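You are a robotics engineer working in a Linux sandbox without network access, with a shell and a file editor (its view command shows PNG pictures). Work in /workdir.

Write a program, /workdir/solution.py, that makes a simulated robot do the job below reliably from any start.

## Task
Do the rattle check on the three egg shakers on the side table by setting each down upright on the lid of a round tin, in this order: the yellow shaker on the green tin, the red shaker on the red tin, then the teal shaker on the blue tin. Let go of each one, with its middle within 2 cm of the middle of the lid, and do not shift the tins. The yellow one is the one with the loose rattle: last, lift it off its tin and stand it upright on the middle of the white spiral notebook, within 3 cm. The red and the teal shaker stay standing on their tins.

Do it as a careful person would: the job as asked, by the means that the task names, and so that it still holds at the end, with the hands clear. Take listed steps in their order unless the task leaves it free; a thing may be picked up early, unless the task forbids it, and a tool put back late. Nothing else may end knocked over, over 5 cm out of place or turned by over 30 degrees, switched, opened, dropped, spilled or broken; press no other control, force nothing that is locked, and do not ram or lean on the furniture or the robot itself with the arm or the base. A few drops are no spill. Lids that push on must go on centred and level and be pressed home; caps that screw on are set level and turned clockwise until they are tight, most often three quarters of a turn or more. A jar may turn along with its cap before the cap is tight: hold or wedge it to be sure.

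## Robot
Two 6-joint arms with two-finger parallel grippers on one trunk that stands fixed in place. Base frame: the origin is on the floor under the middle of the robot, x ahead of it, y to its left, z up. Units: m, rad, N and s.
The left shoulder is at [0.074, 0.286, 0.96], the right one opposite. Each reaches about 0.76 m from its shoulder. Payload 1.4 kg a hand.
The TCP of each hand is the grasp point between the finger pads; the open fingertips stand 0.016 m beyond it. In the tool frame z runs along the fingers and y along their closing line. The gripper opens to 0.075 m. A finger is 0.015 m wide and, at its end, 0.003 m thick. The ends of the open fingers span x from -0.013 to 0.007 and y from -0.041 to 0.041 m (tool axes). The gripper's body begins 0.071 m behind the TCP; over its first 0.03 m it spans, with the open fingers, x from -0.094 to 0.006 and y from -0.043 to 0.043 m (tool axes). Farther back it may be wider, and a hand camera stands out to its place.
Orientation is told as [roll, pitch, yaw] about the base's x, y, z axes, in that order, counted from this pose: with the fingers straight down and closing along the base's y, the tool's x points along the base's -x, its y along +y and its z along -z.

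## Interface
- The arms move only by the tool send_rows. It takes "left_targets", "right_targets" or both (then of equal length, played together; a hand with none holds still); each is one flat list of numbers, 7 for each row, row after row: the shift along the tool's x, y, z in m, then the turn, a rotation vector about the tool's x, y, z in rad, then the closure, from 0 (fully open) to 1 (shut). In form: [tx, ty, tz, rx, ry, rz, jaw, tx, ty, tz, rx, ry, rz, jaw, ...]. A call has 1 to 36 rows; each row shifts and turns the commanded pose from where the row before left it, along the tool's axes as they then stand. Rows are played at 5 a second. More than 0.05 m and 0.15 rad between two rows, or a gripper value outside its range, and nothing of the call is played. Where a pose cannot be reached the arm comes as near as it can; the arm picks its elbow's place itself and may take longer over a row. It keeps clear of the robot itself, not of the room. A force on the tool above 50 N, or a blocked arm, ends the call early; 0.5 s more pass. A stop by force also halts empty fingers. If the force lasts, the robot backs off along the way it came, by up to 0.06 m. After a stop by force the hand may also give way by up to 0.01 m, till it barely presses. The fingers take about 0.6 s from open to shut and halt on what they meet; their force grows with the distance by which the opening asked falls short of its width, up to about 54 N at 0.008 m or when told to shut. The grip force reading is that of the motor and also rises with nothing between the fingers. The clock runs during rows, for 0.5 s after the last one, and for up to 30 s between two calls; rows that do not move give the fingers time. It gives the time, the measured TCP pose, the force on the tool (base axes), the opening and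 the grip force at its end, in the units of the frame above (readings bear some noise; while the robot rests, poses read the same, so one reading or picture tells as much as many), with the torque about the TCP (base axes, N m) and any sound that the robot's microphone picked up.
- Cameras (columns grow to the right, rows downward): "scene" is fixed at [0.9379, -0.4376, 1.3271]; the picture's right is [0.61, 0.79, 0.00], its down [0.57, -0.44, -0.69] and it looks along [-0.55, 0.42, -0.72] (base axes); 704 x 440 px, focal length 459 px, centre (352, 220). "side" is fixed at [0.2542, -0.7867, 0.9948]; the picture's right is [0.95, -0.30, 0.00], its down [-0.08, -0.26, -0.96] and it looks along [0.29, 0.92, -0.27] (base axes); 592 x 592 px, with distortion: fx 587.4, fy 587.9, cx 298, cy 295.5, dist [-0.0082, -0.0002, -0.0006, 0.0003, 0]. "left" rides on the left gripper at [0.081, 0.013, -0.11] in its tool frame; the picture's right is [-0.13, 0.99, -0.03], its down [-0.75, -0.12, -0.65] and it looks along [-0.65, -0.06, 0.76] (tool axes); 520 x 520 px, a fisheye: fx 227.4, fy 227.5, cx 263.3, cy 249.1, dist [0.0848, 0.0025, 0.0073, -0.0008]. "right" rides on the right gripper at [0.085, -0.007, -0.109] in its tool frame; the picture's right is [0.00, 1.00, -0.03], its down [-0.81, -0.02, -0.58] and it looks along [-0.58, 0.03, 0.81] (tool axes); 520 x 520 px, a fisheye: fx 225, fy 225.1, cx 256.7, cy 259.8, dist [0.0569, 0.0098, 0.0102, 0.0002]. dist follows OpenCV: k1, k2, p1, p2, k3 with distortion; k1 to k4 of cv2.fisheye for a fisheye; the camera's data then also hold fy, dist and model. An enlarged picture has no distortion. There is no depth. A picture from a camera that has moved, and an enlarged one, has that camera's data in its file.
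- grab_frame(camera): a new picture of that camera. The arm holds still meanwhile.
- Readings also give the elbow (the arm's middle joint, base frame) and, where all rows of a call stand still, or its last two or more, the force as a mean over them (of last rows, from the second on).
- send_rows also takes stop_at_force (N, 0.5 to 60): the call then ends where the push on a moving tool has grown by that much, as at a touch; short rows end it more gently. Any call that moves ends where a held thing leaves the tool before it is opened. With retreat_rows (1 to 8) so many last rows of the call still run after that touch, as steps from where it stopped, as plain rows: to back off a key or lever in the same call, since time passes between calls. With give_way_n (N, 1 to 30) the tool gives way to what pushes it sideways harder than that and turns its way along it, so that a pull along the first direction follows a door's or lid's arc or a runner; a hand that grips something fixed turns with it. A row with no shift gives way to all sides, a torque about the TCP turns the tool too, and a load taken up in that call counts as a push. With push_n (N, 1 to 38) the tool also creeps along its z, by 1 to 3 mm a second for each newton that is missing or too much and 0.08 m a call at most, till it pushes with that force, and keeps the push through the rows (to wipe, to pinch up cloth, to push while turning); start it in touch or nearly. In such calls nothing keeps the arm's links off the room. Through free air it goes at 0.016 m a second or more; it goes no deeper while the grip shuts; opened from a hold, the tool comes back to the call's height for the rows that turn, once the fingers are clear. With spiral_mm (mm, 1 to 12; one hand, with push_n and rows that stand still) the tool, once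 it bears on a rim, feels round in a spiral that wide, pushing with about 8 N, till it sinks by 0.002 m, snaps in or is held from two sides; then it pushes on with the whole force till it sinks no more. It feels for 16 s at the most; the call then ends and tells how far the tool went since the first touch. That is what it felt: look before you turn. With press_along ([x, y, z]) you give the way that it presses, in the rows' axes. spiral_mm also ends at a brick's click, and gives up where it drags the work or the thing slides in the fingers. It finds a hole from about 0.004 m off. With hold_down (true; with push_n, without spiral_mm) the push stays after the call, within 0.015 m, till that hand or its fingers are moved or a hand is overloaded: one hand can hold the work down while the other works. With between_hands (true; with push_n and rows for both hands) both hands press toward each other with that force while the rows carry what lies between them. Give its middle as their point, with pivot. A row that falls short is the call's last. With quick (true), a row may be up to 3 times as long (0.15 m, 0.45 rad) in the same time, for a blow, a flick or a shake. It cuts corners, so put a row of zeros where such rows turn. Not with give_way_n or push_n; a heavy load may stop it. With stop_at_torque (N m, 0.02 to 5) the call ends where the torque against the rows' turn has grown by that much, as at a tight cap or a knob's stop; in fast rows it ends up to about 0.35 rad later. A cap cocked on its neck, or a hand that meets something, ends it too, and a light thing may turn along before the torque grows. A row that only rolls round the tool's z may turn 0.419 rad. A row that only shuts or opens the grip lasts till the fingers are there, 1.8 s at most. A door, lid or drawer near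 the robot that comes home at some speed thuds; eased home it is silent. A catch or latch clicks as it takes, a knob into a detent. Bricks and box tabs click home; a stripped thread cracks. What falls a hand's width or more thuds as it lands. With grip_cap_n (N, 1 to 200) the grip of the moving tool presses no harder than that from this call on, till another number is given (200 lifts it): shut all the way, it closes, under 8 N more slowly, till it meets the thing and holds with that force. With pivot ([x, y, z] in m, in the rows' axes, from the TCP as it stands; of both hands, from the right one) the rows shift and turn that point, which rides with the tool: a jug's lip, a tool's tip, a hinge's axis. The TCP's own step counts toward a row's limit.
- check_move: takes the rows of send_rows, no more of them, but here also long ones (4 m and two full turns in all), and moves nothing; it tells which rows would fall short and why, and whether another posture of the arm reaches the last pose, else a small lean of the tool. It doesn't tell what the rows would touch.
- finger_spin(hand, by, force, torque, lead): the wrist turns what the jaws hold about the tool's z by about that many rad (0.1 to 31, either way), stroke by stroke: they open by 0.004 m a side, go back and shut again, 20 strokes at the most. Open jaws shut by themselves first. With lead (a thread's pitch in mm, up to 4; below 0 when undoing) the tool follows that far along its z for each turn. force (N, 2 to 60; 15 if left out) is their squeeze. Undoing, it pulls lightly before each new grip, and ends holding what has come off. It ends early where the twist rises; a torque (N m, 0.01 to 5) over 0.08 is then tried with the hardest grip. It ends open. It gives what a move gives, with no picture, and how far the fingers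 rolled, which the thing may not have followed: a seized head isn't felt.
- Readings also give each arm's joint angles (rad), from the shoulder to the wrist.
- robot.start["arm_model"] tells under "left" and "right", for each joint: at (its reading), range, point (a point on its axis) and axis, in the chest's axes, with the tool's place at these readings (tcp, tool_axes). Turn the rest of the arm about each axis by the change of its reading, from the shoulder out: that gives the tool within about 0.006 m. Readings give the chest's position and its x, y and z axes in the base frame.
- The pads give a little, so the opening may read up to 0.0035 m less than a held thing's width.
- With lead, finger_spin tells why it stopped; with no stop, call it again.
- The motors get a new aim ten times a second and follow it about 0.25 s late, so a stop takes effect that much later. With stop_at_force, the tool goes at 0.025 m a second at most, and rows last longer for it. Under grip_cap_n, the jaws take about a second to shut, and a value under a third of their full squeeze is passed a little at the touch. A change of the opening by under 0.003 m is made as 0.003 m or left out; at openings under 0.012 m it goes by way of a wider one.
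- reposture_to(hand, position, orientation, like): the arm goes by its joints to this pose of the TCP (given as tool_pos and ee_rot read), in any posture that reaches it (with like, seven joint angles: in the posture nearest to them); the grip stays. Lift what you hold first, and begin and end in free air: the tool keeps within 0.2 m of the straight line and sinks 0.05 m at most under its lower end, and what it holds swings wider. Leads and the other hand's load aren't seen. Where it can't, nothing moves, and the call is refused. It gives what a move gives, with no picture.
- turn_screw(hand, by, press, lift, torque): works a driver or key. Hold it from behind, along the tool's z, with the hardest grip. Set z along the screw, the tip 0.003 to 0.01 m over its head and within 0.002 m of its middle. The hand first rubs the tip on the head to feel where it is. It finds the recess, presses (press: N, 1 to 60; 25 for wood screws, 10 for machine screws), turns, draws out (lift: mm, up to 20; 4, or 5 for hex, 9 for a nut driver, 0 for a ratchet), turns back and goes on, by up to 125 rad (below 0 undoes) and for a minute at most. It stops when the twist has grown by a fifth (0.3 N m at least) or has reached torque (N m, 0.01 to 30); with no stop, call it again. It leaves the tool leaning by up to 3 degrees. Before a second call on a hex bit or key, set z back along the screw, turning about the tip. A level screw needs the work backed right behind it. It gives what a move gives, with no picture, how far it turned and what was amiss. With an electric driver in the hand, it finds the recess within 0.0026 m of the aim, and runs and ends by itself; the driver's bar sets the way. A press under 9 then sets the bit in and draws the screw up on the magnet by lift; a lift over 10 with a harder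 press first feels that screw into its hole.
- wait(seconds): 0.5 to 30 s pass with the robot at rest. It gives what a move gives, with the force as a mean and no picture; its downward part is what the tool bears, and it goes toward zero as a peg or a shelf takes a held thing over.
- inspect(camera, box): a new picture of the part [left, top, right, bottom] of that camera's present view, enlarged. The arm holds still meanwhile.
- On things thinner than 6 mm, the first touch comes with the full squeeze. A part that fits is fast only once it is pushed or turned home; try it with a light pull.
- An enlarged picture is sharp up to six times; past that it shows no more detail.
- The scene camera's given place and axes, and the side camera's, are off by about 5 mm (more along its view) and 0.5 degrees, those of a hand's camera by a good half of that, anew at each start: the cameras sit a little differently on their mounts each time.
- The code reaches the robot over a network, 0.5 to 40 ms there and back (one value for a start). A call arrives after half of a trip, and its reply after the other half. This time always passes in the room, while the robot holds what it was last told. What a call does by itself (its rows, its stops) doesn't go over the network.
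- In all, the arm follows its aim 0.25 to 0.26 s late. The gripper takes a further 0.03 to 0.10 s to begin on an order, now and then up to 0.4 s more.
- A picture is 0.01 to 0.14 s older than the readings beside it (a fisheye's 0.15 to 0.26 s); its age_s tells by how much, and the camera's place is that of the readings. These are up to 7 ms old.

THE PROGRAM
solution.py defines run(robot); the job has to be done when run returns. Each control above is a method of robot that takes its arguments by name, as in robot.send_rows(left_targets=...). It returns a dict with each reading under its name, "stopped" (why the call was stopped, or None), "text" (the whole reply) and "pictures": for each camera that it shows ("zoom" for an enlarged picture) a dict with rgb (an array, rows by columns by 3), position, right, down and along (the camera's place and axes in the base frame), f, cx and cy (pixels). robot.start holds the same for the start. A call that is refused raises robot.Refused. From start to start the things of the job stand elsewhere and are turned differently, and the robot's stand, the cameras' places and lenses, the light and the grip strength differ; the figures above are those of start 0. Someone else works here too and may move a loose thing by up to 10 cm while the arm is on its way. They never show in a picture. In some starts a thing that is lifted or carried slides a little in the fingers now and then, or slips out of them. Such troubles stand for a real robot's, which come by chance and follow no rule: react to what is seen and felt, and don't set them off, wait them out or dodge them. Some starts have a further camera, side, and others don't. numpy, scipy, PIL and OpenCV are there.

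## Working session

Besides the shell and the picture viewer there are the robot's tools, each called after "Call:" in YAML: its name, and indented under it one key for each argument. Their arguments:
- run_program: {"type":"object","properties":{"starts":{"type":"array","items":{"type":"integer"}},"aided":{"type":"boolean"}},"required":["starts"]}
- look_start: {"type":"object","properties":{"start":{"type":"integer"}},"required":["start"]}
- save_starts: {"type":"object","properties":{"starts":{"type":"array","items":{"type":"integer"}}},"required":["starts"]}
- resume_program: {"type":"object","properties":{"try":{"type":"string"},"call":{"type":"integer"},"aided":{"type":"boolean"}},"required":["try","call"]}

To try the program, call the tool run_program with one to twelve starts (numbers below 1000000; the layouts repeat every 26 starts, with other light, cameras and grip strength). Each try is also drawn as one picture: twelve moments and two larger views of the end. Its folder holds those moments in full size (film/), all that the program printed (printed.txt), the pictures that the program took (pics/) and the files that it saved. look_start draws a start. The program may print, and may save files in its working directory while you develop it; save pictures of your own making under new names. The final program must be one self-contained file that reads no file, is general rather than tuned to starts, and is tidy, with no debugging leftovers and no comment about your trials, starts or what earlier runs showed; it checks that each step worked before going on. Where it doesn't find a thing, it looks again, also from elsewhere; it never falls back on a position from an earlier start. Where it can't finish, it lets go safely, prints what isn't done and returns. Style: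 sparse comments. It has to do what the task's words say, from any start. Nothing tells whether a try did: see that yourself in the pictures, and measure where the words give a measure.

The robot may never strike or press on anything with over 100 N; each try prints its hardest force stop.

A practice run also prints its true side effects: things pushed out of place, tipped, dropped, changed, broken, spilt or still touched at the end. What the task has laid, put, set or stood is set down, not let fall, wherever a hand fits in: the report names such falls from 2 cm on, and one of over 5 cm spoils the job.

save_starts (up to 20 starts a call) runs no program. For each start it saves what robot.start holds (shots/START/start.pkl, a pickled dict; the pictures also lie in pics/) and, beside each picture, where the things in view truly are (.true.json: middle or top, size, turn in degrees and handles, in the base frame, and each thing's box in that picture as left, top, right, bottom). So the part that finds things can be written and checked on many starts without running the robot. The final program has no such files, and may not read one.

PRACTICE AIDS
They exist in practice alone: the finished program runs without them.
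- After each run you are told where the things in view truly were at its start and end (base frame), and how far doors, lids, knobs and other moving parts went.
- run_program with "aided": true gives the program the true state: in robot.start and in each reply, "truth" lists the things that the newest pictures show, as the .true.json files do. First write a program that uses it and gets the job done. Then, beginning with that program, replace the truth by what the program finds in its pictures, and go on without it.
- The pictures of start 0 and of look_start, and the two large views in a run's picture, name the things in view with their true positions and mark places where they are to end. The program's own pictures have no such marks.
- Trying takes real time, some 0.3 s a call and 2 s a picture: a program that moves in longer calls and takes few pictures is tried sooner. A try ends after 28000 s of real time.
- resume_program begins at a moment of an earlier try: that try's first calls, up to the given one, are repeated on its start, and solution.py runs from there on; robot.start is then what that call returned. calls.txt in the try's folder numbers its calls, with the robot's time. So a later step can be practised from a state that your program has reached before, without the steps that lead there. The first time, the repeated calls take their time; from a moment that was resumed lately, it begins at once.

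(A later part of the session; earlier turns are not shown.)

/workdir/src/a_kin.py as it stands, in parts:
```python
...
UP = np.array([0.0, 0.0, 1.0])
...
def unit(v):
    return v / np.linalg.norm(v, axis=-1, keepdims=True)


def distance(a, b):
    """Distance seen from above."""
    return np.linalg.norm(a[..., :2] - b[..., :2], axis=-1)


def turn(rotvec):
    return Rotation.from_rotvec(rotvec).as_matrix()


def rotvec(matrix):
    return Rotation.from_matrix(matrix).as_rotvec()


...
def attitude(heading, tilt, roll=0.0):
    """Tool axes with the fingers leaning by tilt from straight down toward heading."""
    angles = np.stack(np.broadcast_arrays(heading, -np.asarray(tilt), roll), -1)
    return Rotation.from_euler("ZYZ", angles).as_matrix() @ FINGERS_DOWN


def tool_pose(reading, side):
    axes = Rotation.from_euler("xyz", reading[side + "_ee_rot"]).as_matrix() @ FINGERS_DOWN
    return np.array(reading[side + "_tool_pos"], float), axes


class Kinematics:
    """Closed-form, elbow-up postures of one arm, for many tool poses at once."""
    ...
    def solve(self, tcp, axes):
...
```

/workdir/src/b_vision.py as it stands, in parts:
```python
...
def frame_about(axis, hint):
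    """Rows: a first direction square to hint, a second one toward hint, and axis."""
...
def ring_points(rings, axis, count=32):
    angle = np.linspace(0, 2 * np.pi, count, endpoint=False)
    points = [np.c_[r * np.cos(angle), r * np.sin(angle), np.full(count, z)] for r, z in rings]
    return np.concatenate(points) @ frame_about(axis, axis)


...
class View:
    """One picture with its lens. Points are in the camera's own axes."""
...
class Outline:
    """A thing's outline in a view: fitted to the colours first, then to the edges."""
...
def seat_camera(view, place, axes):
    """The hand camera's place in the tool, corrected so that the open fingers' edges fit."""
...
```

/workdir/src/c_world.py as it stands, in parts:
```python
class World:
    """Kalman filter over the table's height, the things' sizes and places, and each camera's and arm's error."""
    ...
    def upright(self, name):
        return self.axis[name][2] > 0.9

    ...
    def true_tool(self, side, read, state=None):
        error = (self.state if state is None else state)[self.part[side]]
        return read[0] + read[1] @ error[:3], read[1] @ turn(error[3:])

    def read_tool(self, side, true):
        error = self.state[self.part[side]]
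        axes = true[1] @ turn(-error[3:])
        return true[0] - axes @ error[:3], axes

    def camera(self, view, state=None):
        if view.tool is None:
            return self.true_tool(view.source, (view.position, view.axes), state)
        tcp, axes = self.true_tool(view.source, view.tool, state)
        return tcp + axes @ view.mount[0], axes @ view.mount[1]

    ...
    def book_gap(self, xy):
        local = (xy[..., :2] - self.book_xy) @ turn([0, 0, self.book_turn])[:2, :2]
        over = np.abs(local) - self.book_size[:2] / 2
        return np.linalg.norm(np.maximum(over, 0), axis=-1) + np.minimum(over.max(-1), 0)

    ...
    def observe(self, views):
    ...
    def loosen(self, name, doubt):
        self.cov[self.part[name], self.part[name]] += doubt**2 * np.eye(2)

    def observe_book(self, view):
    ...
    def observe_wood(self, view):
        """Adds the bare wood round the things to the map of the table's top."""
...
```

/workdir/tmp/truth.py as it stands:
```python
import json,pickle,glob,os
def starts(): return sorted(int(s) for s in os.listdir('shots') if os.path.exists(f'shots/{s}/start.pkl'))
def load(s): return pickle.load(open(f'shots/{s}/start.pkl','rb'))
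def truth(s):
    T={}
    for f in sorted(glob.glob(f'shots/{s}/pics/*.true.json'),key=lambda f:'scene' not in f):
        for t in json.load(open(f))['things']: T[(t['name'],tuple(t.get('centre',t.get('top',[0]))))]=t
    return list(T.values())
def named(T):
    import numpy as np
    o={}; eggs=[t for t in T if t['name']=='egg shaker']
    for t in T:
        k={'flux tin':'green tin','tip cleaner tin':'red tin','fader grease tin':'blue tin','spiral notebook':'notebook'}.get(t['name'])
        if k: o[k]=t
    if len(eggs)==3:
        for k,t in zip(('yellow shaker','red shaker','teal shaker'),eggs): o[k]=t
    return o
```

View /workdir/tmp/a.png

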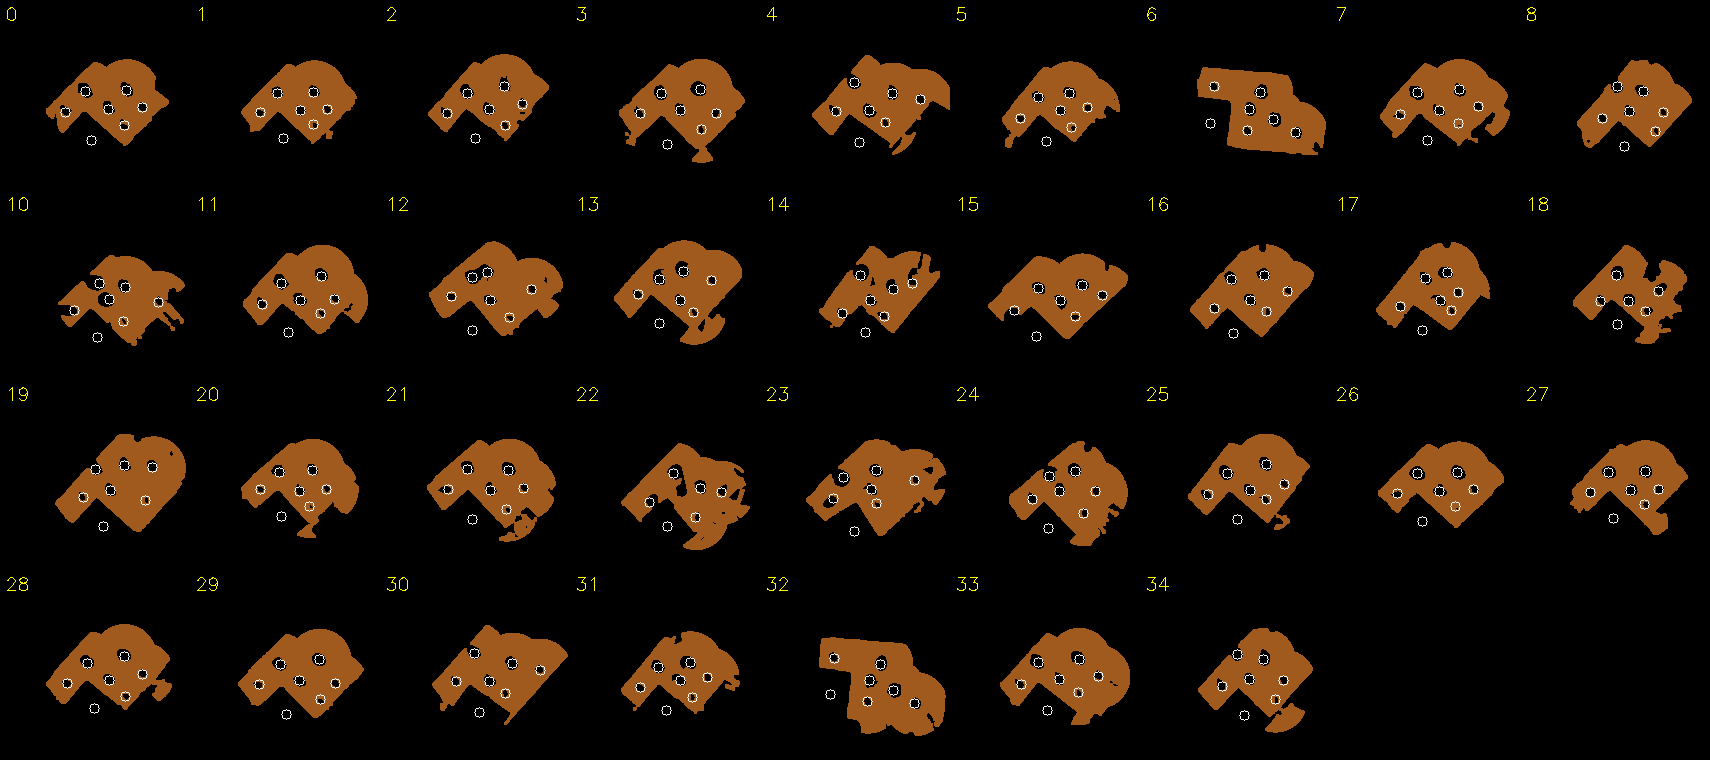

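```bash
cd /workdir; cat > src/d_hand.py <<'E'


OPENING = 0.075
GRIP_FORCE = 18
FINGER_BALLS = np.array([[0.003, 0.038, 0.012, 0.004], [-0.009, 0.038, 0.012, 0.004], [0.002, 0.041, -0.008, 0.005],
                         [-0.02, 0.041, -0.008, 0.005], [-0.002, 0.048, -0.035, 0.008], [-0.035, 0.046, -0.035, 0.008],
                         [-0.004, 0.058, -0.062, 0.01], [-0.045, 0.052, -0.065, 0.012], [-0.087, 0.045, -0.066, 0.008]])
BODY_BALLS = np.array([[-0.008, y, -0.082, 0.015] for y in (-0.03, 0, 0.03)]
                      + [[-0.078, y, -0.087, 0.018] for y in (-0.028, 0.028)] + [[-0.044, 0, -0.12, 0.032]])


def between(start, goal, shares):
    shares = np.asarray(shares)[:, None]
    return start[0] + shares * (goal[0] - start[0]), start[1] @ turn(shares * rotvec(start[1].T @ goal[1]))


class Hand:
    """One arm: its motion, its camera and its shape."""

    def __init__(self, robot, world, side):
        self.robot, self.world, self.side = robot, world, side
        self.kinematics = Kinematics(robot.start, side)
        self.read = self.aim = tool_pose(robot.start, side)
        self.width, self.closure = robot.start[side + "_gripper_width"], 0.0
        picture = robot.start["pictures"].get(side) or self.picture()
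        view, (tcp, axes) = View(picture), self.read
        self.given = axes.T @ (view.position - tcp), axes.T @ view.axes
        if self.width < OPENING - 0.002:
            self.grip(0.0)
            picture = self.picture()
        self.mount = seat_camera(View(picture), *self.given), self.given[1]
        self.first_view = self.view(picture)
        cube = self.given[0] - 0.014 * self.given[1][:, 2]
        corners = cube + 0.011 * (2 * np.mgrid[:2, :2, :2].reshape(3, -1).T - 1) @ self.given[1].T
        stick = np.linspace(cube, BODY_BALLS[-1, :3], 6)[1:4]
        self.shape = np.r_[FINGER_BALLS, FINGER_BALLS * [1, -1, 1, 1], BODY_BALLS, [np.append(cube, 0.013)],
                           np.c_[corners, [0.002] * 8], np.c_[stick, [0.008] * 3]]
        self.radii = np.r_[self.shape[:, 3], 0.035, 0.038, 0.045, 0.04, 0.04, 0.055, 0.045]

    @property
    def pose(self):
        return self.world.true_tool(self.side, self.read)

    def picture(self):
        return self.robot.grab_frame(camera=self.side)["pictures"][self.side]

    def view(self, picture=None):
        view = View(picture or self.picture(), self.side)
        axes = view.axes @ self.given[1].T
        view.tool, view.mount = (view.position - axes @ self.given[0], axes), self.mount
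        self.read = view.tool
        return view

    def posture(self, tcp, axes):
        return self.kinematics.solve(*self.world.read_tool(self.side, (tcp, axes)))

    def balls(self, tcp, axes):
        """Middles of the balls that cover the hand and the arm, for each pose."""
        arm = self.posture(tcp, axes)
        knuckle, elbow = arm["knuckle"], arm["elbow"]
        wrist = tcp + axes @ self.kinematics.wrist
        links = [wrist, wrist + 0.068 * arm["outward"], knuckle, (2 * knuckle + elbow) / 3, (knuckle + 2 * elbow) / 3,
                 elbow, (elbow + self.kinematics.base) / 2]
        return np.concatenate([tcp[:, None] + self.shape[:, :3] @ axes.transpose(0, 2, 1), np.stack(links, 1)], 1)

    def balls_now(self):
        return self.balls(self.pose[0][None], self.pose[1][None])[0]

    def send(self, rows, **options):
        """Plays the rows; tells whether they were all played as asked."""
        for first in range(0, len(rows), 36):
            flat = [float(value) for row in rows[first:first + 36] for value in row]
            reply = self.robot.send_rows(**{self.side + "_targets": flat}, **options)
            self.read, self.width = tool_pose(reply, self.side), reply[self.side + "_gripper_width"]
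            if reply["stopped"] or "as far as" in reply["text"] or np.linalg.norm(self.read[0] - self.aim[0]) > 0.03 and first + 36 >= len(rows):
                note("   !! cut short", reply["stopped"], [l for l in reply["text"].split("\n") if "row" in l], self.read[0] - self.aim[0])  #dbg
                self.aim = self.read
                return False
        return True

    def follow(self, aims, speed):
        """Moves through poses that are given as the arm reads them, easing into and out of each leg."""
        rows = []
        for aim in aims:
            seconds = max(np.linalg.norm(aim[0] - self.aim[0]) / speed, np.linalg.norm(rotvec(self.aim[1].T @ aim[1])) / 0.45)
            count = int(np.ceil(5 * seconds - 1e-3))
            for tcp, axes in zip(*between(self.aim, aim, (1 - np.cos(np.pi * np.arange(1, count + 1) / count)) / 2)) if count else ():
                rows.append([*(tcp - self.aim[0]) @ self.aim[1], *rotvec(self.aim[1].T @ axes), self.closure])
                self.aim = tcp, axes
        return self.send(rows + [[0] * 6 + [self.closure]])

    def travel(self, poses, speed=0.14):
        return self.follow([self.world.read_tool(self.side, pose) for pose in poses], speed)

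    def nudge(self, shift, axes=None, speed=0.04):
        """Shifts the aim, and turns it by what the tool lacks of axes. This works off the joints' slack."""
        lack = np.zeros(3) if axes is None else 0.8 * rotvec(axes @ self.pose[1].T)
        tcp, axes = self.aim[0] + shift, turn(lack) @ self.aim[1]
        arm = self.kinematics.solve(tcp[None], axes[None])
        tcp += 1.05 * min(arm["spare_reach"][0] - 0.0005, 0) * unit((arm["knuckle"][0] - self.kinematics.base) * [1, 1, 0])
        return self.follow([(tcp, axes)], speed)

    def grip(self, closure):
        self.closure = closure
        return self.send([[0] * 6 + [closure]] * 4, grip_cap_n=GRIP_FORCE)
E
cat > src/e_plan.py <<'E'


Grip = namedtuple("Grip", "middle axis")
Stand = namedtuple("Stand", "cost pose offset")
Plan = namedtuple("Plan", "cost hand grip pick place goal")
Goal = namedtuple("Goal", "support spot axis")
HOPELESS = 60.0


def shortfall(value, wanted):
    return np.maximum(1 - value / wanted, 0)


class Planner:
    """Chooses the arm, the grip, the poses and the ways, clear of the things, the wall and the robot."""

    def __init__(self, world, hands):
        self.world, self.hands = world, hands
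        self.visited = np.concatenate([np.c_[hand.balls_now()[:, :2], hand.radii] for hand in hands])
        self.bounds = None

    def bound_room(self):
        """The wall lies outside the hull of the table's top, the things and the robot as it started."""
        world = self.world
        things = [np.append(world.place(name)[:2], 0.09 if name == BOOK else 0.04) for name in world.known]
        chest = [[x, y, 0.02] for x in (-0.04, 0.16) for y in (-0.43, 0.43)]
        discs = np.array([*self.visited, *things, *chest])
        rims = discs[:, None, :2] + discs[:, None, 2:] * ring_points([(1, 0)], UP, 12)[:, :2]
        self.bounds = ConvexHull(np.r_[rims.reshape(-1, 2), world.wood]).equations

    def gaps(self, balls, skip=()):
        """How far each point is from the table, the things on it and the robot's chest."""
        world, height = self.world, balls[..., 2]
        chest = np.abs(balls - [0.06, 0, 0.825]) - [0.11, 0.44, 0.04]
        gap = np.minimum(height - world.table, np.linalg.norm(np.maximum(chest, 0), axis=-1) - 0.01)
        for name in world.known - set(skip):
            place = world.place(name)
            aside, above, rounding = distance(balls, place), height - place[2], 0
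            if name == BOOK:
                aside, above = world.book_gap(balls) - 0.005, above - 0.003
            elif name in TINS:
                aside = aside - TIN_RADIUS * world.tin_scale
            elif world.upright(name):
                above, rounding = above - 0.007, EGG_RADIUS * world.egg_scale
            else:
                rounding = EGG_HEIGHT / 2 * world.egg_scale
            outside = np.hypot(np.maximum(aside, 0), np.maximum(above, 0))
            gap = np.minimum(gap, outside + np.minimum(np.maximum(aside, above), 0) - rounding)
        return gap

    def costs(self, hand, tcp, axes, skip=()):
        arm = hand.posture(tcp, axes)
        cost = np.full(len(tcp), np.inf)
        able = (arm["spare_reach"] > 0.0015) & (arm["spare_angle"] > 0.04)
        if able.any():
            balls = hand.balls(tcp[able], axes[able])
            gap = self.gaps(balls, skip) - hand.radii
            fingers, rest = gap[:, :2 * len(FINGER_BALLS)].min(1), gap[:, 2 * len(FINGER_BALLS):].min(1)
            beyond = ((balls[..., :2] @ self.bounds[:, :2].T + self.bounds[:, 2]).max(2) + hand.radii).max(1)
            cost[able] = (8 * shortfall(rest, 0.035) ** 3 + 80 * shortfall(rest, 0.008) ** 2
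                          + 3 * shortfall(fingers, 0.01) ** 2 + 30 * shortfall(fingers, 0.003) ** 2
                          + (np.maximum(beyond + 0.015, 0) / 0.015) ** 2
                          + 2 * shortfall(arm["spare_reach"][able], 0.016) ** 2
                          + 2 * shortfall(arm["spare_angle"][able], 0.25) ** 2
                          + 0.25 * arm["joints"][able, 5] ** 2 + 0.8 * (arm["joints"][able, 4] - np.pi / 2) ** 2)
        return cost

    def grips(self, tilts):
        """Ways to hold a shaker by its widest ring, each with its cost. The fingertips give more reach."""
        for tilt in np.radians(tilts):
            axis = UP @ attitude(0, tilt)
            for ring, extra in [([-0.001, 0, 0.003], 0), ([0.0015, 0, 0.008], 1.0)][:1 + (tilt > 0.7)]:
                yield Grip(ring + 0.0035 * self.world.egg_scale * axis, axis), extra + 2 * (tilt - 0.55) ** 2

    @staticmethod
    def turns_about(grip, axis, step=5):
        """All the tool's attitudes in which the held shaker's axis points along axis."""
        first = frame_about(axis, axis).T @ frame_about(grip.axis, grip.axis)
        return turn(np.outer(np.radians(np.arange(0, 360, step)), axis)) @ first

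    def pick(self, hand, grip, egg, middle, axis):
        axes = self.turns_about(grip, axis)
        tcp = middle - axes @ grip.middle
        cost = self.costs(hand, tcp, axes, [egg]) + 30 * axes[:, 2, 1] ** 2
        above = hand.posture(tcp + 0.09 * UP, axes)
        cost[(above["spare_reach"] < 0) | (above["spare_angle"] < 0.02)] = np.inf
        best = np.argmin(cost)
        return Stand(cost[best], (tcp[best], axes[best]), None)

    def spot(self, goal):
        return self.world.place(goal.support) if goal.spot is None else np.append(goal.spot, self.world.level(goal.support))

    def middle(self, goal):
        return self.spot(goal) + UP * self.world.egg_scale * (EGG_HEIGHT / 2 if goal.axis[2] > 0.9 else EGG_RADIUS)

    def place(self, hand, grip, egg, goal):
        """Far out, the shaker may be set a little short of the spot and on the rim of its foot."""
        middle = self.middle(goal)
        out = unit((middle - hand.kinematics.base) * [1, 1, 0])
        level = self.turns_about(grip, goal.axis)
        best = Stand(np.inf, None, None)
        for lean in np.radians([0, 3, 6, 9]):
            for short in (0, 0.004, 0.008, 0.011, 0.014):
                extra = (lean / 0.08) ** 2 + (short / 0.008) ** 2
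                if extra >= best.cost:
                    break
                leaning = turn(lean * np.cross(out, UP))
                axes = leaning @ level
                tcp = middle - out * (short + np.sin(lean) * EGG_HEIGHT / 2) - axes @ grip.middle
                cost = self.costs(hand, tcp, axes, [egg]) + extra
                i = np.argmin(cost)
                if cost[i] < best.cost:
                    best = Stand(cost[i], (tcp[i], axes[i]), -short * out)
        return best

    def direct(self, egg, middle, axis, goal, tilts=range(-4, 62, 2)):
        best = Plan(np.inf, *[None] * 5)
        for hand in self.hands:
            for grip, extra in sorted(self.grips(tilts), key=lambda option: option[1]):
                if extra >= best.cost:
                    break
                pick = self.pick(hand, grip, egg, middle, axis)
                if extra + pick.cost < min(best.cost, HOPELESS):
                    place = self.place(hand, grip, egg, goal)
                    if extra + pick.cost + place.cost < best.cost:
                        best = Plan(extra + pick.cost + place.cost, hand, grip, pick.pose, place.pose, goal)
        return best

    def plan(self, egg, goal):
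        self.bound_room()
        best = self.direct(egg, self.world.place(egg), self.world.axis[egg], goal)
        return best if best.cost < HOPELESS else None

    def route(self, hand, goal, skip=(), grip=None):
        """Poses that lead up, across and down to goal. A held shaker is kept as low as is safe."""
        start = hand.pose
        aside = frame_about(UP, goal[0] - start[0])[0]
        halfway = [part[0] for part in between(start, goal, [0.5])]
        best = np.inf, None
        for height in self.world.table + np.array([0.05, 0.062, 0.075, 0.09, 0.11, 0.135, 0.16, 0.2, 0.26]):
            for bow in (0, 0.03, -0.03, 0.06, -0.06, 0.1, -0.1):
                way = [(np.append(tcp[:2], max(tcp[2], height)), axes)
                       for tcp, axes in (start, (halfway[0] + bow * aside, halfway[1]), goal)] + [goal]
                cost = 8 * abs(bow) + (25 if grip else 3) * (height - self.world.table)
                if cost >= best[0]:
                    continue
                legs = [between(a, b, np.linspace(0, 1, 10)) for a, b in zip(way, way[1:3])]
                tcp, axes = map(np.concatenate, zip(*legs))
                gap = (self.gaps(hand.balls(tcp, axes), skip) - hand.radii).min()
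                if grip:
                    lower_half = tcp + axes @ grip.middle - 0.007 * UP
                    gap = min(gap, self.gaps(lower_half, skip).min() - EGG_RADIUS * self.world.egg_scale + 0.008)
                cost += self.costs(hand, tcp, axes, skip).mean() + 25 * shortfall(gap, 0.026) ** 2
                if cost < best[0]:
                    best = cost, way if bow else [way[0], way[2], goal]
        note("   route", round(best[0], 1), best[1] and [(w[0] - [0, 0, self.world.table]).round(3) for w in best[1]])  #dbg
        return best[1] if best[0] < HOPELESS else None

    def parking(self, idle, worker, poses):
        """A pose in which the idle arm leaves room for the worker's poses, or None if it is best where it is."""
        legs = [between(a, b, np.linspace(0, 1, 4)) for a, b in zip([worker.pose] + poses, poses)]
        tcp, axes = map(np.concatenate, zip(*legs))
        swept = np.r_[worker.balls(tcp, axes), worker.balls(tcp[3:] + 0.12 * UP, axes[3:])]
        tree = cKDTree(swept.reshape(-1, 3))

        def room(balls):
            return (tree.query(balls)[0] - idle.radii).min(-1) - 0.045

        if room(idle.balls_now()) > 0.05:
            return None
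        heading, out, height = np.mgrid[-1.6:1.6:0.1, 0.24:0.37:0.04, 0:0.09:0.04].reshape(3, -1)
        tcp = idle.kinematics.base + np.c_[out * np.cos(heading), out * np.sin(heading), height - 0.04]
        axes = attitude(heading, 0.15)
        cost = self.costs(idle, tcp, axes) + 30 * shortfall(room(idle.balls(tcp, axes)), 0.1) ** 2
        best = np.argmin(cost + 4 * np.linalg.norm(tcp - idle.pose[0], axis=1))
        return tcp[best], axes[best]
E
cat > src/f_job.py <<'E'


STEPS = [("yellow shaker", "green tin", 0.02), ("red shaker", "red tin", 0.02),
         ("teal shaker", "blue tin", 0.02), ("yellow shaker", BOOK, 0.03)]


class Setback(Exception):
    """A step went otherwise than planned; it is begun again from what is seen."""


class Job:
    def __init__(self, robot):
        self.robot, self.world = robot, World()
        self.hands = [Hand(robot, self.world, side) for side in ("left", "right")]
        self.fixed = [View(picture, name) for name, picture in robot.start["pictures"].items() if name in ("scene", "side")]
        self.planner = Planner(self.world, self.hands)
        self.hand = self.grip = None
        self.steps_done = 0

    def fixed_view(self, whole):
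        """A new picture from a fixed camera, enlarged round the things once they are all known."""
        world = self.world
        if len(world.known) == len(EGGS + TINS) + 1:
            eye, axes = world.camera(whole)
            around = np.concatenate([world.place(name) + ring_points([(0.14, 0)], UP, 8) for name in world.known])
            pixels = np.clip(whole.pixels((around - eye) @ axes), 0, whole.size)
            if np.ptp(pixels, axis=0).min() > 40:
                box = [int(value) for value in (*pixels.min(0), *pixels.max(0))]
                return View(self.robot.inspect(camera=whole.source, box=box)["pictures"]["zoom"], whole.source)
        return View(self.robot.grab_frame(camera=whole.source)["pictures"][whole.source], whole.source)

    def take_in(self, views):
        self.world.observe(views)
        for view in views:
            self.world.observe_book(view)
        report(self, "all")  #dbg

    def look_round(self, hands):
        views = [self.fixed_view(whole) for whole in self.fixed] + [hand.view() for hand in hands]
        self.take_in(views)
        return views

    def look(self, with_book=False):
        view = self.hand.view()
        self.world.observe([view])
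        if with_book:
            self.world.observe_book(view)
        if self.world.held:
            self.check_grip(view)
        report(self, "look")  #dbg

    def map_table(self, views):
        for view in views:
            if len(self.world.seen) > 2 and any(self.world.seen[n].view is view for n in self.world.seen if n != BOOK) or view.source == "scene" and self.world.known:
                self.world.observe_wood(view)
        self.planner.bound_room()

    def survey(self):
        views = self.fixed + [hand.first_view for hand in self.hands]
        self.take_in(views)
        self.map_table(views)
        wanted = set(EGGS + TINS + [BOOK])
        for attempt in range(8):
            if wanted <= self.world.known:
                return
            places = [self.world.place(name) for name in sorted(self.world.known)]
            if places:
                middle = np.mean(places, 0)
                spot = middle if attempt < 2 else (middle + 2 * places[attempt % len(places)]) / 3
            else:
                eye, axes = self.world.camera(self.fixed[0])
                spot = eye + axes[:, 2] * (self.world.table - eye[2]) / axes[2, 2]
            self.peer_at(spot, attempt, 0.2 if places else 0.3)
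            self.map_table(self.look_round(self.hands))
        if not wanted <= self.world.known:
            raise Setback("not found: " + ", ".join(sorted(wanted - self.world.known)))

    def peer_at(self, spot, attempt, height=0.18):
        """Brings a hand's camera over spot, from another side at each attempt."""
        options = []
        for hand in self.hands:
            out = (spot - hand.kinematics.base) * [1, 1, 0]
            shift = (0, 0.08, -0.08)[attempt % 3] * np.cross(UP, unit(out))
            back, tilt = np.mgrid[0:0.21:0.04, 0.1:0.8:0.15].reshape(2, -1)
            tcp = np.append(spot[:2], self.world.table + height) + shift - np.outer(back, unit(out))
            axes = attitude(np.arctan2(out[1], out[0]), tilt)
            cost = self.planner.costs(hand, tcp, axes) + 10 * back + (tilt - 0.4) ** 2
            cost += (hand is self.hand) * (2.0 if attempt % 2 else -1.0)
            best = np.argmin(cost)
            options.append((cost[best], hand, (tcp[best], axes[best])))
        cost, hand, pose = min(options, key=lambda option: option[0])
        if cost < HOPELESS:
            with suppress(Setback):
                self.use(hand, [pose])
                self.go(pose)

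    def use(self, hand, poses):
        idle = self.hands[1 - self.hands.index(hand)]
        parking = self.planner.parking(idle, hand, poses)
        if parking is not None:
            note("  park", idle.side, parking[0])  #dbg
            self.hand = idle
            self.go(parking)
        self.hand = hand

    def go(self, pose, speed=0.14):
        way = self.planner.route(self.hand, pose, [self.world.held], self.grip)
        if way is None or not self.hand.travel(way, speed):
            raise Setback("the way is not free")

    def find(self, egg):
        for attempt in range(6):
            self.look_round([self.hand] if self.hand else self.hands)
            if egg in self.world.seen and self.world.seen[egg].clear:
                return
            self.peer_at(self.world.place(egg), attempt)
        raise Setback(f"the {egg} is not to be seen")

    def take(self, egg, plan):
        """Comes down over the shaker by sight, in short steps, and grips it."""
        world, hand, axes = self.world, self.hand, plan.pick[1]
        planned = world.place(egg)
        self.go((plan.pick[0] + 0.09 * UP, axes))
        fine_steps = 0
        for _ in range(24):
            self.look()
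            if egg not in world.seen or distance(world.place(egg), planned) > 0.02:
                raise Setback(f"the {egg} is no longer where it was")
            goal = world.place(egg) - axes @ plan.grip.middle
            if self.planner.costs(hand, goal[None], axes[None], [egg])[0] > plan.cost + 6:
                raise Setback(f"there is no room to take the {egg} so")
            lack = goal - hand.pose[0]
            height, aside = -lack[2], np.linalg.norm(lack[:2])
            note("   take lack", (lack @ axes * 1000).round(1), "deg", np.degrees(rotvec(axes @ hand.pose[1].T)).round(1))  #dbg
            if np.all(np.abs(lack @ axes) < np.array([0.002, 0.001, 0.0035]) * (1 + 0.15 * fine_steps)):
                break
            fine_steps += height < 0.005
            if aside > 0.007 and height > 0.005:
                lack[2] = min(0, 0.06 - height)
            elif height > 0.014:
                lack[2] = -min(0.03, height - 0.009)
            if not hand.nudge(lack, axes if height > 0.014 else None):
                raise Setback("the hand met something")
        else:
            raise Setback(f"the hand does not settle on the {egg}")
        tcp, axes = hand.pose
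        self.grip = Grip((world.place(egg) - tcp) @ axes, world.axis[egg] @ axes)
        world.held = egg
        hand.grip(1.0)
        self.look()

    def check_grip(self, view):
        """Measures how the held shaker sits in the fingers."""
        world, hand = self.world, self.hand
        if hand.width < 1.4 * EGG_RADIUS * world.egg_scale:
            raise Setback(f"the {world.held} is not in the hand")
        eye, axes = hand.mount
        outline = Outline(view, world.held, (self.grip.middle - eye) @ axes / world.egg_scale, self.grip.axis @ axes)
        note("   held", round(outline.support, 2), round(outline.match, 2), ((eye + axes @ outline.place * world.egg_scale) * 1000).round(1), hand.width)  #dbg
        if outline.likely:
            self.grip = Grip(eye + axes @ outline.place * world.egg_scale, self.grip.axis)

    def underside(self, goal):
        """The held shaker's lowest level, under the point over which its middle will come to rest."""
        tcp, axes = self.hand.pose
        middle, axis, scale = tcp + axes @ self.grip.middle, axes @ self.grip.axis, self.world.egg_scale
        foot = middle - axis * scale * EGG_HEIGHT / 2 * (goal.axis[2] > 0.9)
        return np.append(foot[:2], middle[2] + scale * ring_points(EGG_RINGS, axis)[:, 2].min())

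    def carry(self, egg, goal):
        """Brings the held shaker to just above its place, following the place if that is moved."""
        for _ in range(5):
            stand, spot = self.planner.place(self.hand, self.grip, egg, goal), self.planner.spot(goal)
            if stand.cost > HOPELESS:
                raise Setback(f"the {goal.support} is out of reach with this grip")
            self.go((stand.pose[0] + 0.018 * UP, stand.pose[1]), 0.09)
            self.look(goal.support == BOOK)
            if goal.spot is None and goal.support not in self.world.seen:
                self.look_round([self.hand])
            if distance(self.planner.spot(goal), spot) < 0.012:
                return stand
        raise Setback(f"the {goal.support} keeps moving")

    def lower(self, goal, stand):
        """Lowers the shaker by sight, then on by feel till the surface holds the hand up."""
        hand, planned = self.hand, self.planner.spot(goal)
        for step in range(12):
            if distance(self.planner.spot(goal), planned) > 0.012:
                return False
            lack = self.planner.spot(goal) + stand.offset - self.underside(goal)
            gap, aside = -lack[2], np.linalg.norm(lack[:2])
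            note("   lower lack", (lack * 1000).round(1), "deg", np.degrees(rotvec(stand.pose[1] @ hand.pose[1].T)).round(1))  #dbg
            if gap < 0.007 and aside < 0.003 + 0.0007 * step:
                break
            lack[2] = min(0, (0.01 if aside > 0.007 else 0.005) - gap) if gap > 0.001 else 0.005
            if not hand.nudge(lack, stand.pose[1] if gap > 0.007 else None, 0.03):
                raise Setback("the hand met something")
            self.look()
        else:
            raise Setback(f"the hand does not settle over the {goal.support}")
        top, asked = hand.read[0][2], 0.0
        for step in [max(gap, 0) + 0.001] + [0.0015] * 8:
            if not hand.nudge(-step * UP, speed=0.012):
                raise Setback("the hand met something")
            asked, sunk = asked + step, top - hand.read[0][2]
            note("   feel gap %.1f asked %.1f sunk %.1f" % (gap * 1000, asked * 1000, sunk * 1000))  #dbg
            if asked - sunk > (0.002 if sunk > gap - 0.002 else 0.005) or sunk > gap + 0.004:
                break
        self.look()
        return True

    def let_go(self, support):
        world, hand, egg = self.world, self.hand, self.world.held
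        tcp, axes = hand.pose
        axis = axes @ self.grip.axis
        world.state[world.part[egg]] = (tcp + axes @ self.grip.middle)[:2]
        world.axis[egg] = UP if axis[2] > 0.9 else unit(axis * [1, 1, 0])
        world.rests_on[egg] = support
        world.loosen(egg, 0.006)
        world.held = self.grip = None
        hand.grip(0.0)

    def withdraw(self, egg=None):
        """Rises straight up, with the fingers evenly on both sides of the shaker."""
        hand, world = self.hand, self.world
        tcp, axes = hand.pose
        aside = (world.place(egg) - tcp) @ axes[:, 1] if egg in world.seen else 0
        rise = world.table + 0.15 - tcp[2]
        if rise > 0.01:
            first = hand.aim[0] + min(rise, 0.03) * UP + axes[:, 1] * aside * (abs(aside) < 0.015)
            hand.follow([(first, hand.aim[1]), (first + max(rise - 0.03, 0) * UP, hand.aim[1])], 0.07)

    def transfer(self, egg, plan):
        self.use(plan.hand, [plan.pick, plan.place])
        self.take(egg, plan)
        for _ in range(3):
            if self.lower(plan.goal, self.carry(egg, plan.goal)):
                break
        else:
            raise Setback(f"the {plan.goal.support} keeps moving")
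        self.let_go(plan.goal.support)
        self.look()
        self.withdraw(egg)
        self.look(plan.goal.support == BOOK)

    def recover(self):
        """Leaves the hand empty, open and above the things."""
        if self.hand is None:
            return
        if self.world.held:
            self.let_go(TABLE)
        self.withdraw()

    def stands(self, egg, support, tolerance):
        world = self.world
        return (world.upright(egg) and world.rests_on[egg] == support
                and distance(world.place(egg), world.place(support)) < 0.85 * tolerance)

    def accomplish(self, egg, support, tolerance):
        trouble = None
        for _ in range(10):
            if trouble or egg not in self.world.seen or not self.world.seen[egg].clear:
                self.find(egg)
            if self.stands(egg, support, tolerance):
                return
            plan = self.planner.plan(egg, Goal(support, None, UP))
            if plan is None:
                raise Setback(f"no safe way to bring the {egg} to the {support}")
            note("PLAN", egg, plan.goal, plan.hand.side, "cost %.1f tilt %.0f" % (plan.cost, np.degrees(np.arccos(-plan.pick[1][2, 2]))), "place tilt %.0f" % np.degrees(np.arccos(-plan.place[1][2, 2])), (plan.grip.middle * 1000).round(1))  #dbg
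            try:
                self.transfer(egg, plan)
                trouble = None
            except Setback as setback:
                trouble = setback
                note("SETBACK", setback)  #dbg
                self.recover()
        raise Setback(trouble or f"the {egg} does not stay on the {support}")

    def work(self):
        self.survey()
        for step in STEPS:
            self.accomplish(*step)
            self.steps_done += 1
            note("DONE", step)  #dbg


def run(robot):
    robot = Recorder(robot)  #dbg
    job = Job(robot)
    try:
        job.work()
    except (Setback, robot.Refused) as trouble:
        job.recover()
        print("Stopped:", trouble)
        for egg, support, _ in STEPS[job.steps_done:]:
            print(f"Not done: the {egg} on the {support}")
    finally:  #dbg
        robot.close()  #dbg
E
sed -i '1s/^/from collections import namedtuple\nfrom contextlib import suppress\n\n/' src/a_kin.py
cat > tmp/dbg.py <<'E'

import pickle,time
np.set_printoptions(precision=4,suppress=True,linewidth=250)
NOTES=[];REC={}
def note(*a): NOTES.append(' '.join(map(str,a)))
class Recorder:
    def __init__(s,robot):
        s.robot=robot;s.start=dict(robot.start);s.Refused=robot.Refused;s.calls=[];REC['r']=s;s.truth=robot.start.get('truth');s.time=0;s.t0=time.process_time()
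        if NOSIDE and int(abs(s.start['pictures']['scene']['position'][0])*1e4+.5)%2: s.start['pictures']={k:v for k,v in s.start['pictures'].items() if k!='side'};note('no side camera')
    def __getattr__(s,name):
        def call(**kw):
            r=getattr(s.robot,name)(**kw);s.calls.append((name,kw,r));s.time=r.get('time',s.time)
            if r.get('pictures'): s.truth=r.get('truth')
            for k in r:
                if 'sound' in k or 'heard' in k: note('   !! sound',k,r[k])
            return r
        return call
    def close(s):
        note('END time',s.time,'calls',len(s.calls),'cpu %.0f'%(time.process_time()-s.t0))
        open('notes.txt','w').write('\n'.join(NOTES)+'\n');pickle.dump((s.start,s.calls),open('rec.pkl','wb'))
def report(job,tag):
    w=job.world;r=REC['r'];o=f'  [{len(r.calls)} t{r.time}] {tag} '+','.join(n[0]+n.split()[-1][0]+('' if n==BOOK or w.seen[n].clear else '?') for n in w.seen)
    h=job.hand
    if h: o+=f' z{(h.pose[0][2]-w.table)*1000:.0f} arm {(w.state[w.part[h.side]]*[1e3,1e3,1e3,57.3,57.3,57.3]).round(1)}'
    T=[t for t in r.truth or [] if 'size' in t]
    tins=[t for t in T if t['name'].endswith(' tin')];eggs=[t for t in T if t['name']=='egg shaker']
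    if tins: o+=f" dh{(w.table-tins[0]['foot_top_z'][0])*1000:.1f} sc {w.egg_scale:.3f} {w.tin_scale:.3f}"
    if eggs and h:
        t=min(eggs,key=lambda t:np.linalg.norm(t['centre']-h.pose[0]));o+=f" | egg {t['centre']} tilt {t['tilt']}"
        if tins: o+=f" up {(t['centre'][2]-t['size'][2]/2-tins[0]['foot_top_z'][0])*1000:.1f}"
        if w.held: o+=f" est-true {((h.pose[0]+h.pose[1]@job.grip.middle-t['centre'])*1000).round(1)} esttilt {np.degrees(np.arccos(min(1,(h.pose[1]@job.grip.axis)[2]))):.0f}"
    note(o)
NOSIDE=True
E
cat > tmp/build.sh <<'E'
#!/bin/bash
# build.sh [final]
cd /workdir
if [ "$1" = final ]; then cat src/[a-f]_*.py | grep -v '#dbg' > solution.py; else cat src/[a-f]_*.py tmp/dbg.py > solution.py; fi
python3 -c "import ast;ast.parse(open('/workdir/solution.py').read())" && wc -l solution.py
E
chmod +x tmp/build.sh; tmp/build.sh
cat > tmp/ev4.py <<'E'
import sys,time; sys.path[:0]=['tmp','.']
from truth import *; import solution as S; from solution import *
class Fake:
    Refused=RuntimeError
    def __init__(s,d): s.start=d
for s in map(int,sys.argv[1:]):
    j=Job(Recorder(Fake(load(s))));V=j.fixed+[h.first_view for h in j.hands];j.take_in(V);j.map_table(V);o='%2d'%s;w=j.world;t0=time.time()
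    if len(w.known)<7: print(s,'missing');continue
    for egg,sup,_ in STEPS:
        p=j.planner.plan(egg,Goal(sup,None,UP))
        if p is None:o+=' | NONE'
        else:
            st=j.planner.place(p.hand,p.grip,egg,p.goal);f=lambda q:'%2.0f/%3.0f'%(np.degrees(np.arccos(-q[1][2,2])),np.degrees(p.hand.posture(q[0][None],q[1][None])['joints'][0,5]))
            o+=f" | {p.hand.side[0]}{'*' if p.goal.spot is not None else ' '}{p.cost:4.1f} {f(p.pick)} {f(p.place)} s{np.linalg.norm(st.offset)*1000:2.0f}"
        w.state[w.part[egg]]=w.place(sup)[:2];w.rests_on[egg]=sup
    print(o,'%.1fs'%(time.time()-t0))
E
python3 tmp/ev4.py 0 1 4 6 8 10 12 14 15 17 18 19 20 22 23 24
```

```text
1322 solution.py
 0 | r  0.0 32/  0 32/  1 s 0 | r  0.1 42/ -1 42/  1 s 0 | l  2.8 52/  2 55/ -2 s 4 | r  0.0 32/  1 32/ -2 s 0 0.3s
 1 | r  0.0 32/  3 32/  0 s 0 | r  0.0 32/  1 32/ -0 s 0 | l  0.0 36/  3 36/ -0 s 0 | r  0.4 40/  0 40/  2 s 0 0.3s
 4 | l  0.0 32/ -2 32/  0 s 0 | r  0.0 32/ -1 32/  1 s 0 | l  0.3 44/-19 44/ 16 s 0 | l  0.0 32/  0 32/ -2 s 0 0.2s
 6 | l  0.0 30/ -0 30/  1 s 0 | r  0.1 20/ -1 20/  1 s 0 | r  0.1 32/  1 32/ 19 s 0 | r  0.1 34/  1 34/  1 s 0 0.2s
 8 | l  0.1 34/ -2 34/ -3 s 0 | r  1.2 48/ -2 51/ -2 s 4 | l  3.5 50/ -4 53/  9 s 4 | r  0.5 42/ -2 42/ -2 s 0 0.7s
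10 | r  0.0 32/  1 32/  3 s 0 | r  0.0 36/ -0 36/ -0 s 0 | r  5.8 44/ -0 50/ -0 s 8 | r  0.1 34/  3 34/ -1 s 0 0.4s
12 | r  0.0 32/  4 32/  3 s 0 | r  5.2 50/  2 56/ -1 s 8 | l  0.0 38/ -4 38/ -7 s 0 | r  0.0 32/  3 32/  1 s 0 0.3s
14 | l  0.0 32/  0 32/  0 s 0 | r  0.0 36/  1 36/  0 s 0 | l  1.0 48/ 15 48/  5 s 4 | r  0.3 38/ -2 38/  0 s 0 0.3s
15 | r  0.0 38/ -1 38/ -1 s 0 | r  0.7 48/ -1 48/ -2 s 4 | l  5.4 50/  0 53/ -3 s 8 | r  0.0 38/ -1 38/ -2 s 0 0.4s
17 | r  0.0 32/  0 32/  3 s 0 | r  2.2 50/  2 53/ -1 s 4 | l  0.1 42/ -8 42/ -5 s 0 | r  0.4 40/  3 40/  1 s 0 0.4s
18 missing
19 | l  0.0 32/  1 32/  2 s 0 | r  3.9 50/ -3 53/ -2 s 8 | l  1.6 48/-19 48/ 23 s 4 | l  0.1 34/  2 34/ -2 s 0 0.5s
20 | r  0.1 34/ -0 34/ -2 s 0 | r  0.1 34/ -3 34/ -2 s 0 | r  0.6 38/ -4 41/  7 s 0 | r  0.5 42/ -2 42/ -4 s 0 0.4s
22 missing
23 | r  0.0 38/ -6 38/ -5 s 0 | r  7.1 50/ -6 56/ -5 s 8 | l  4.5 50/  2 56/  2 s 4 | r  0.1 38/ -5 38/ -3 s 0 0.4s
24 | r  0.0 32/ -2 32/ -2 s 0 | r  0.0 36/ -1 36/  3 s 0 | r  0.3 42/-30 42/  8 s 0 | r  0.5 40/  3 40/  1 s 0 0.4s
```

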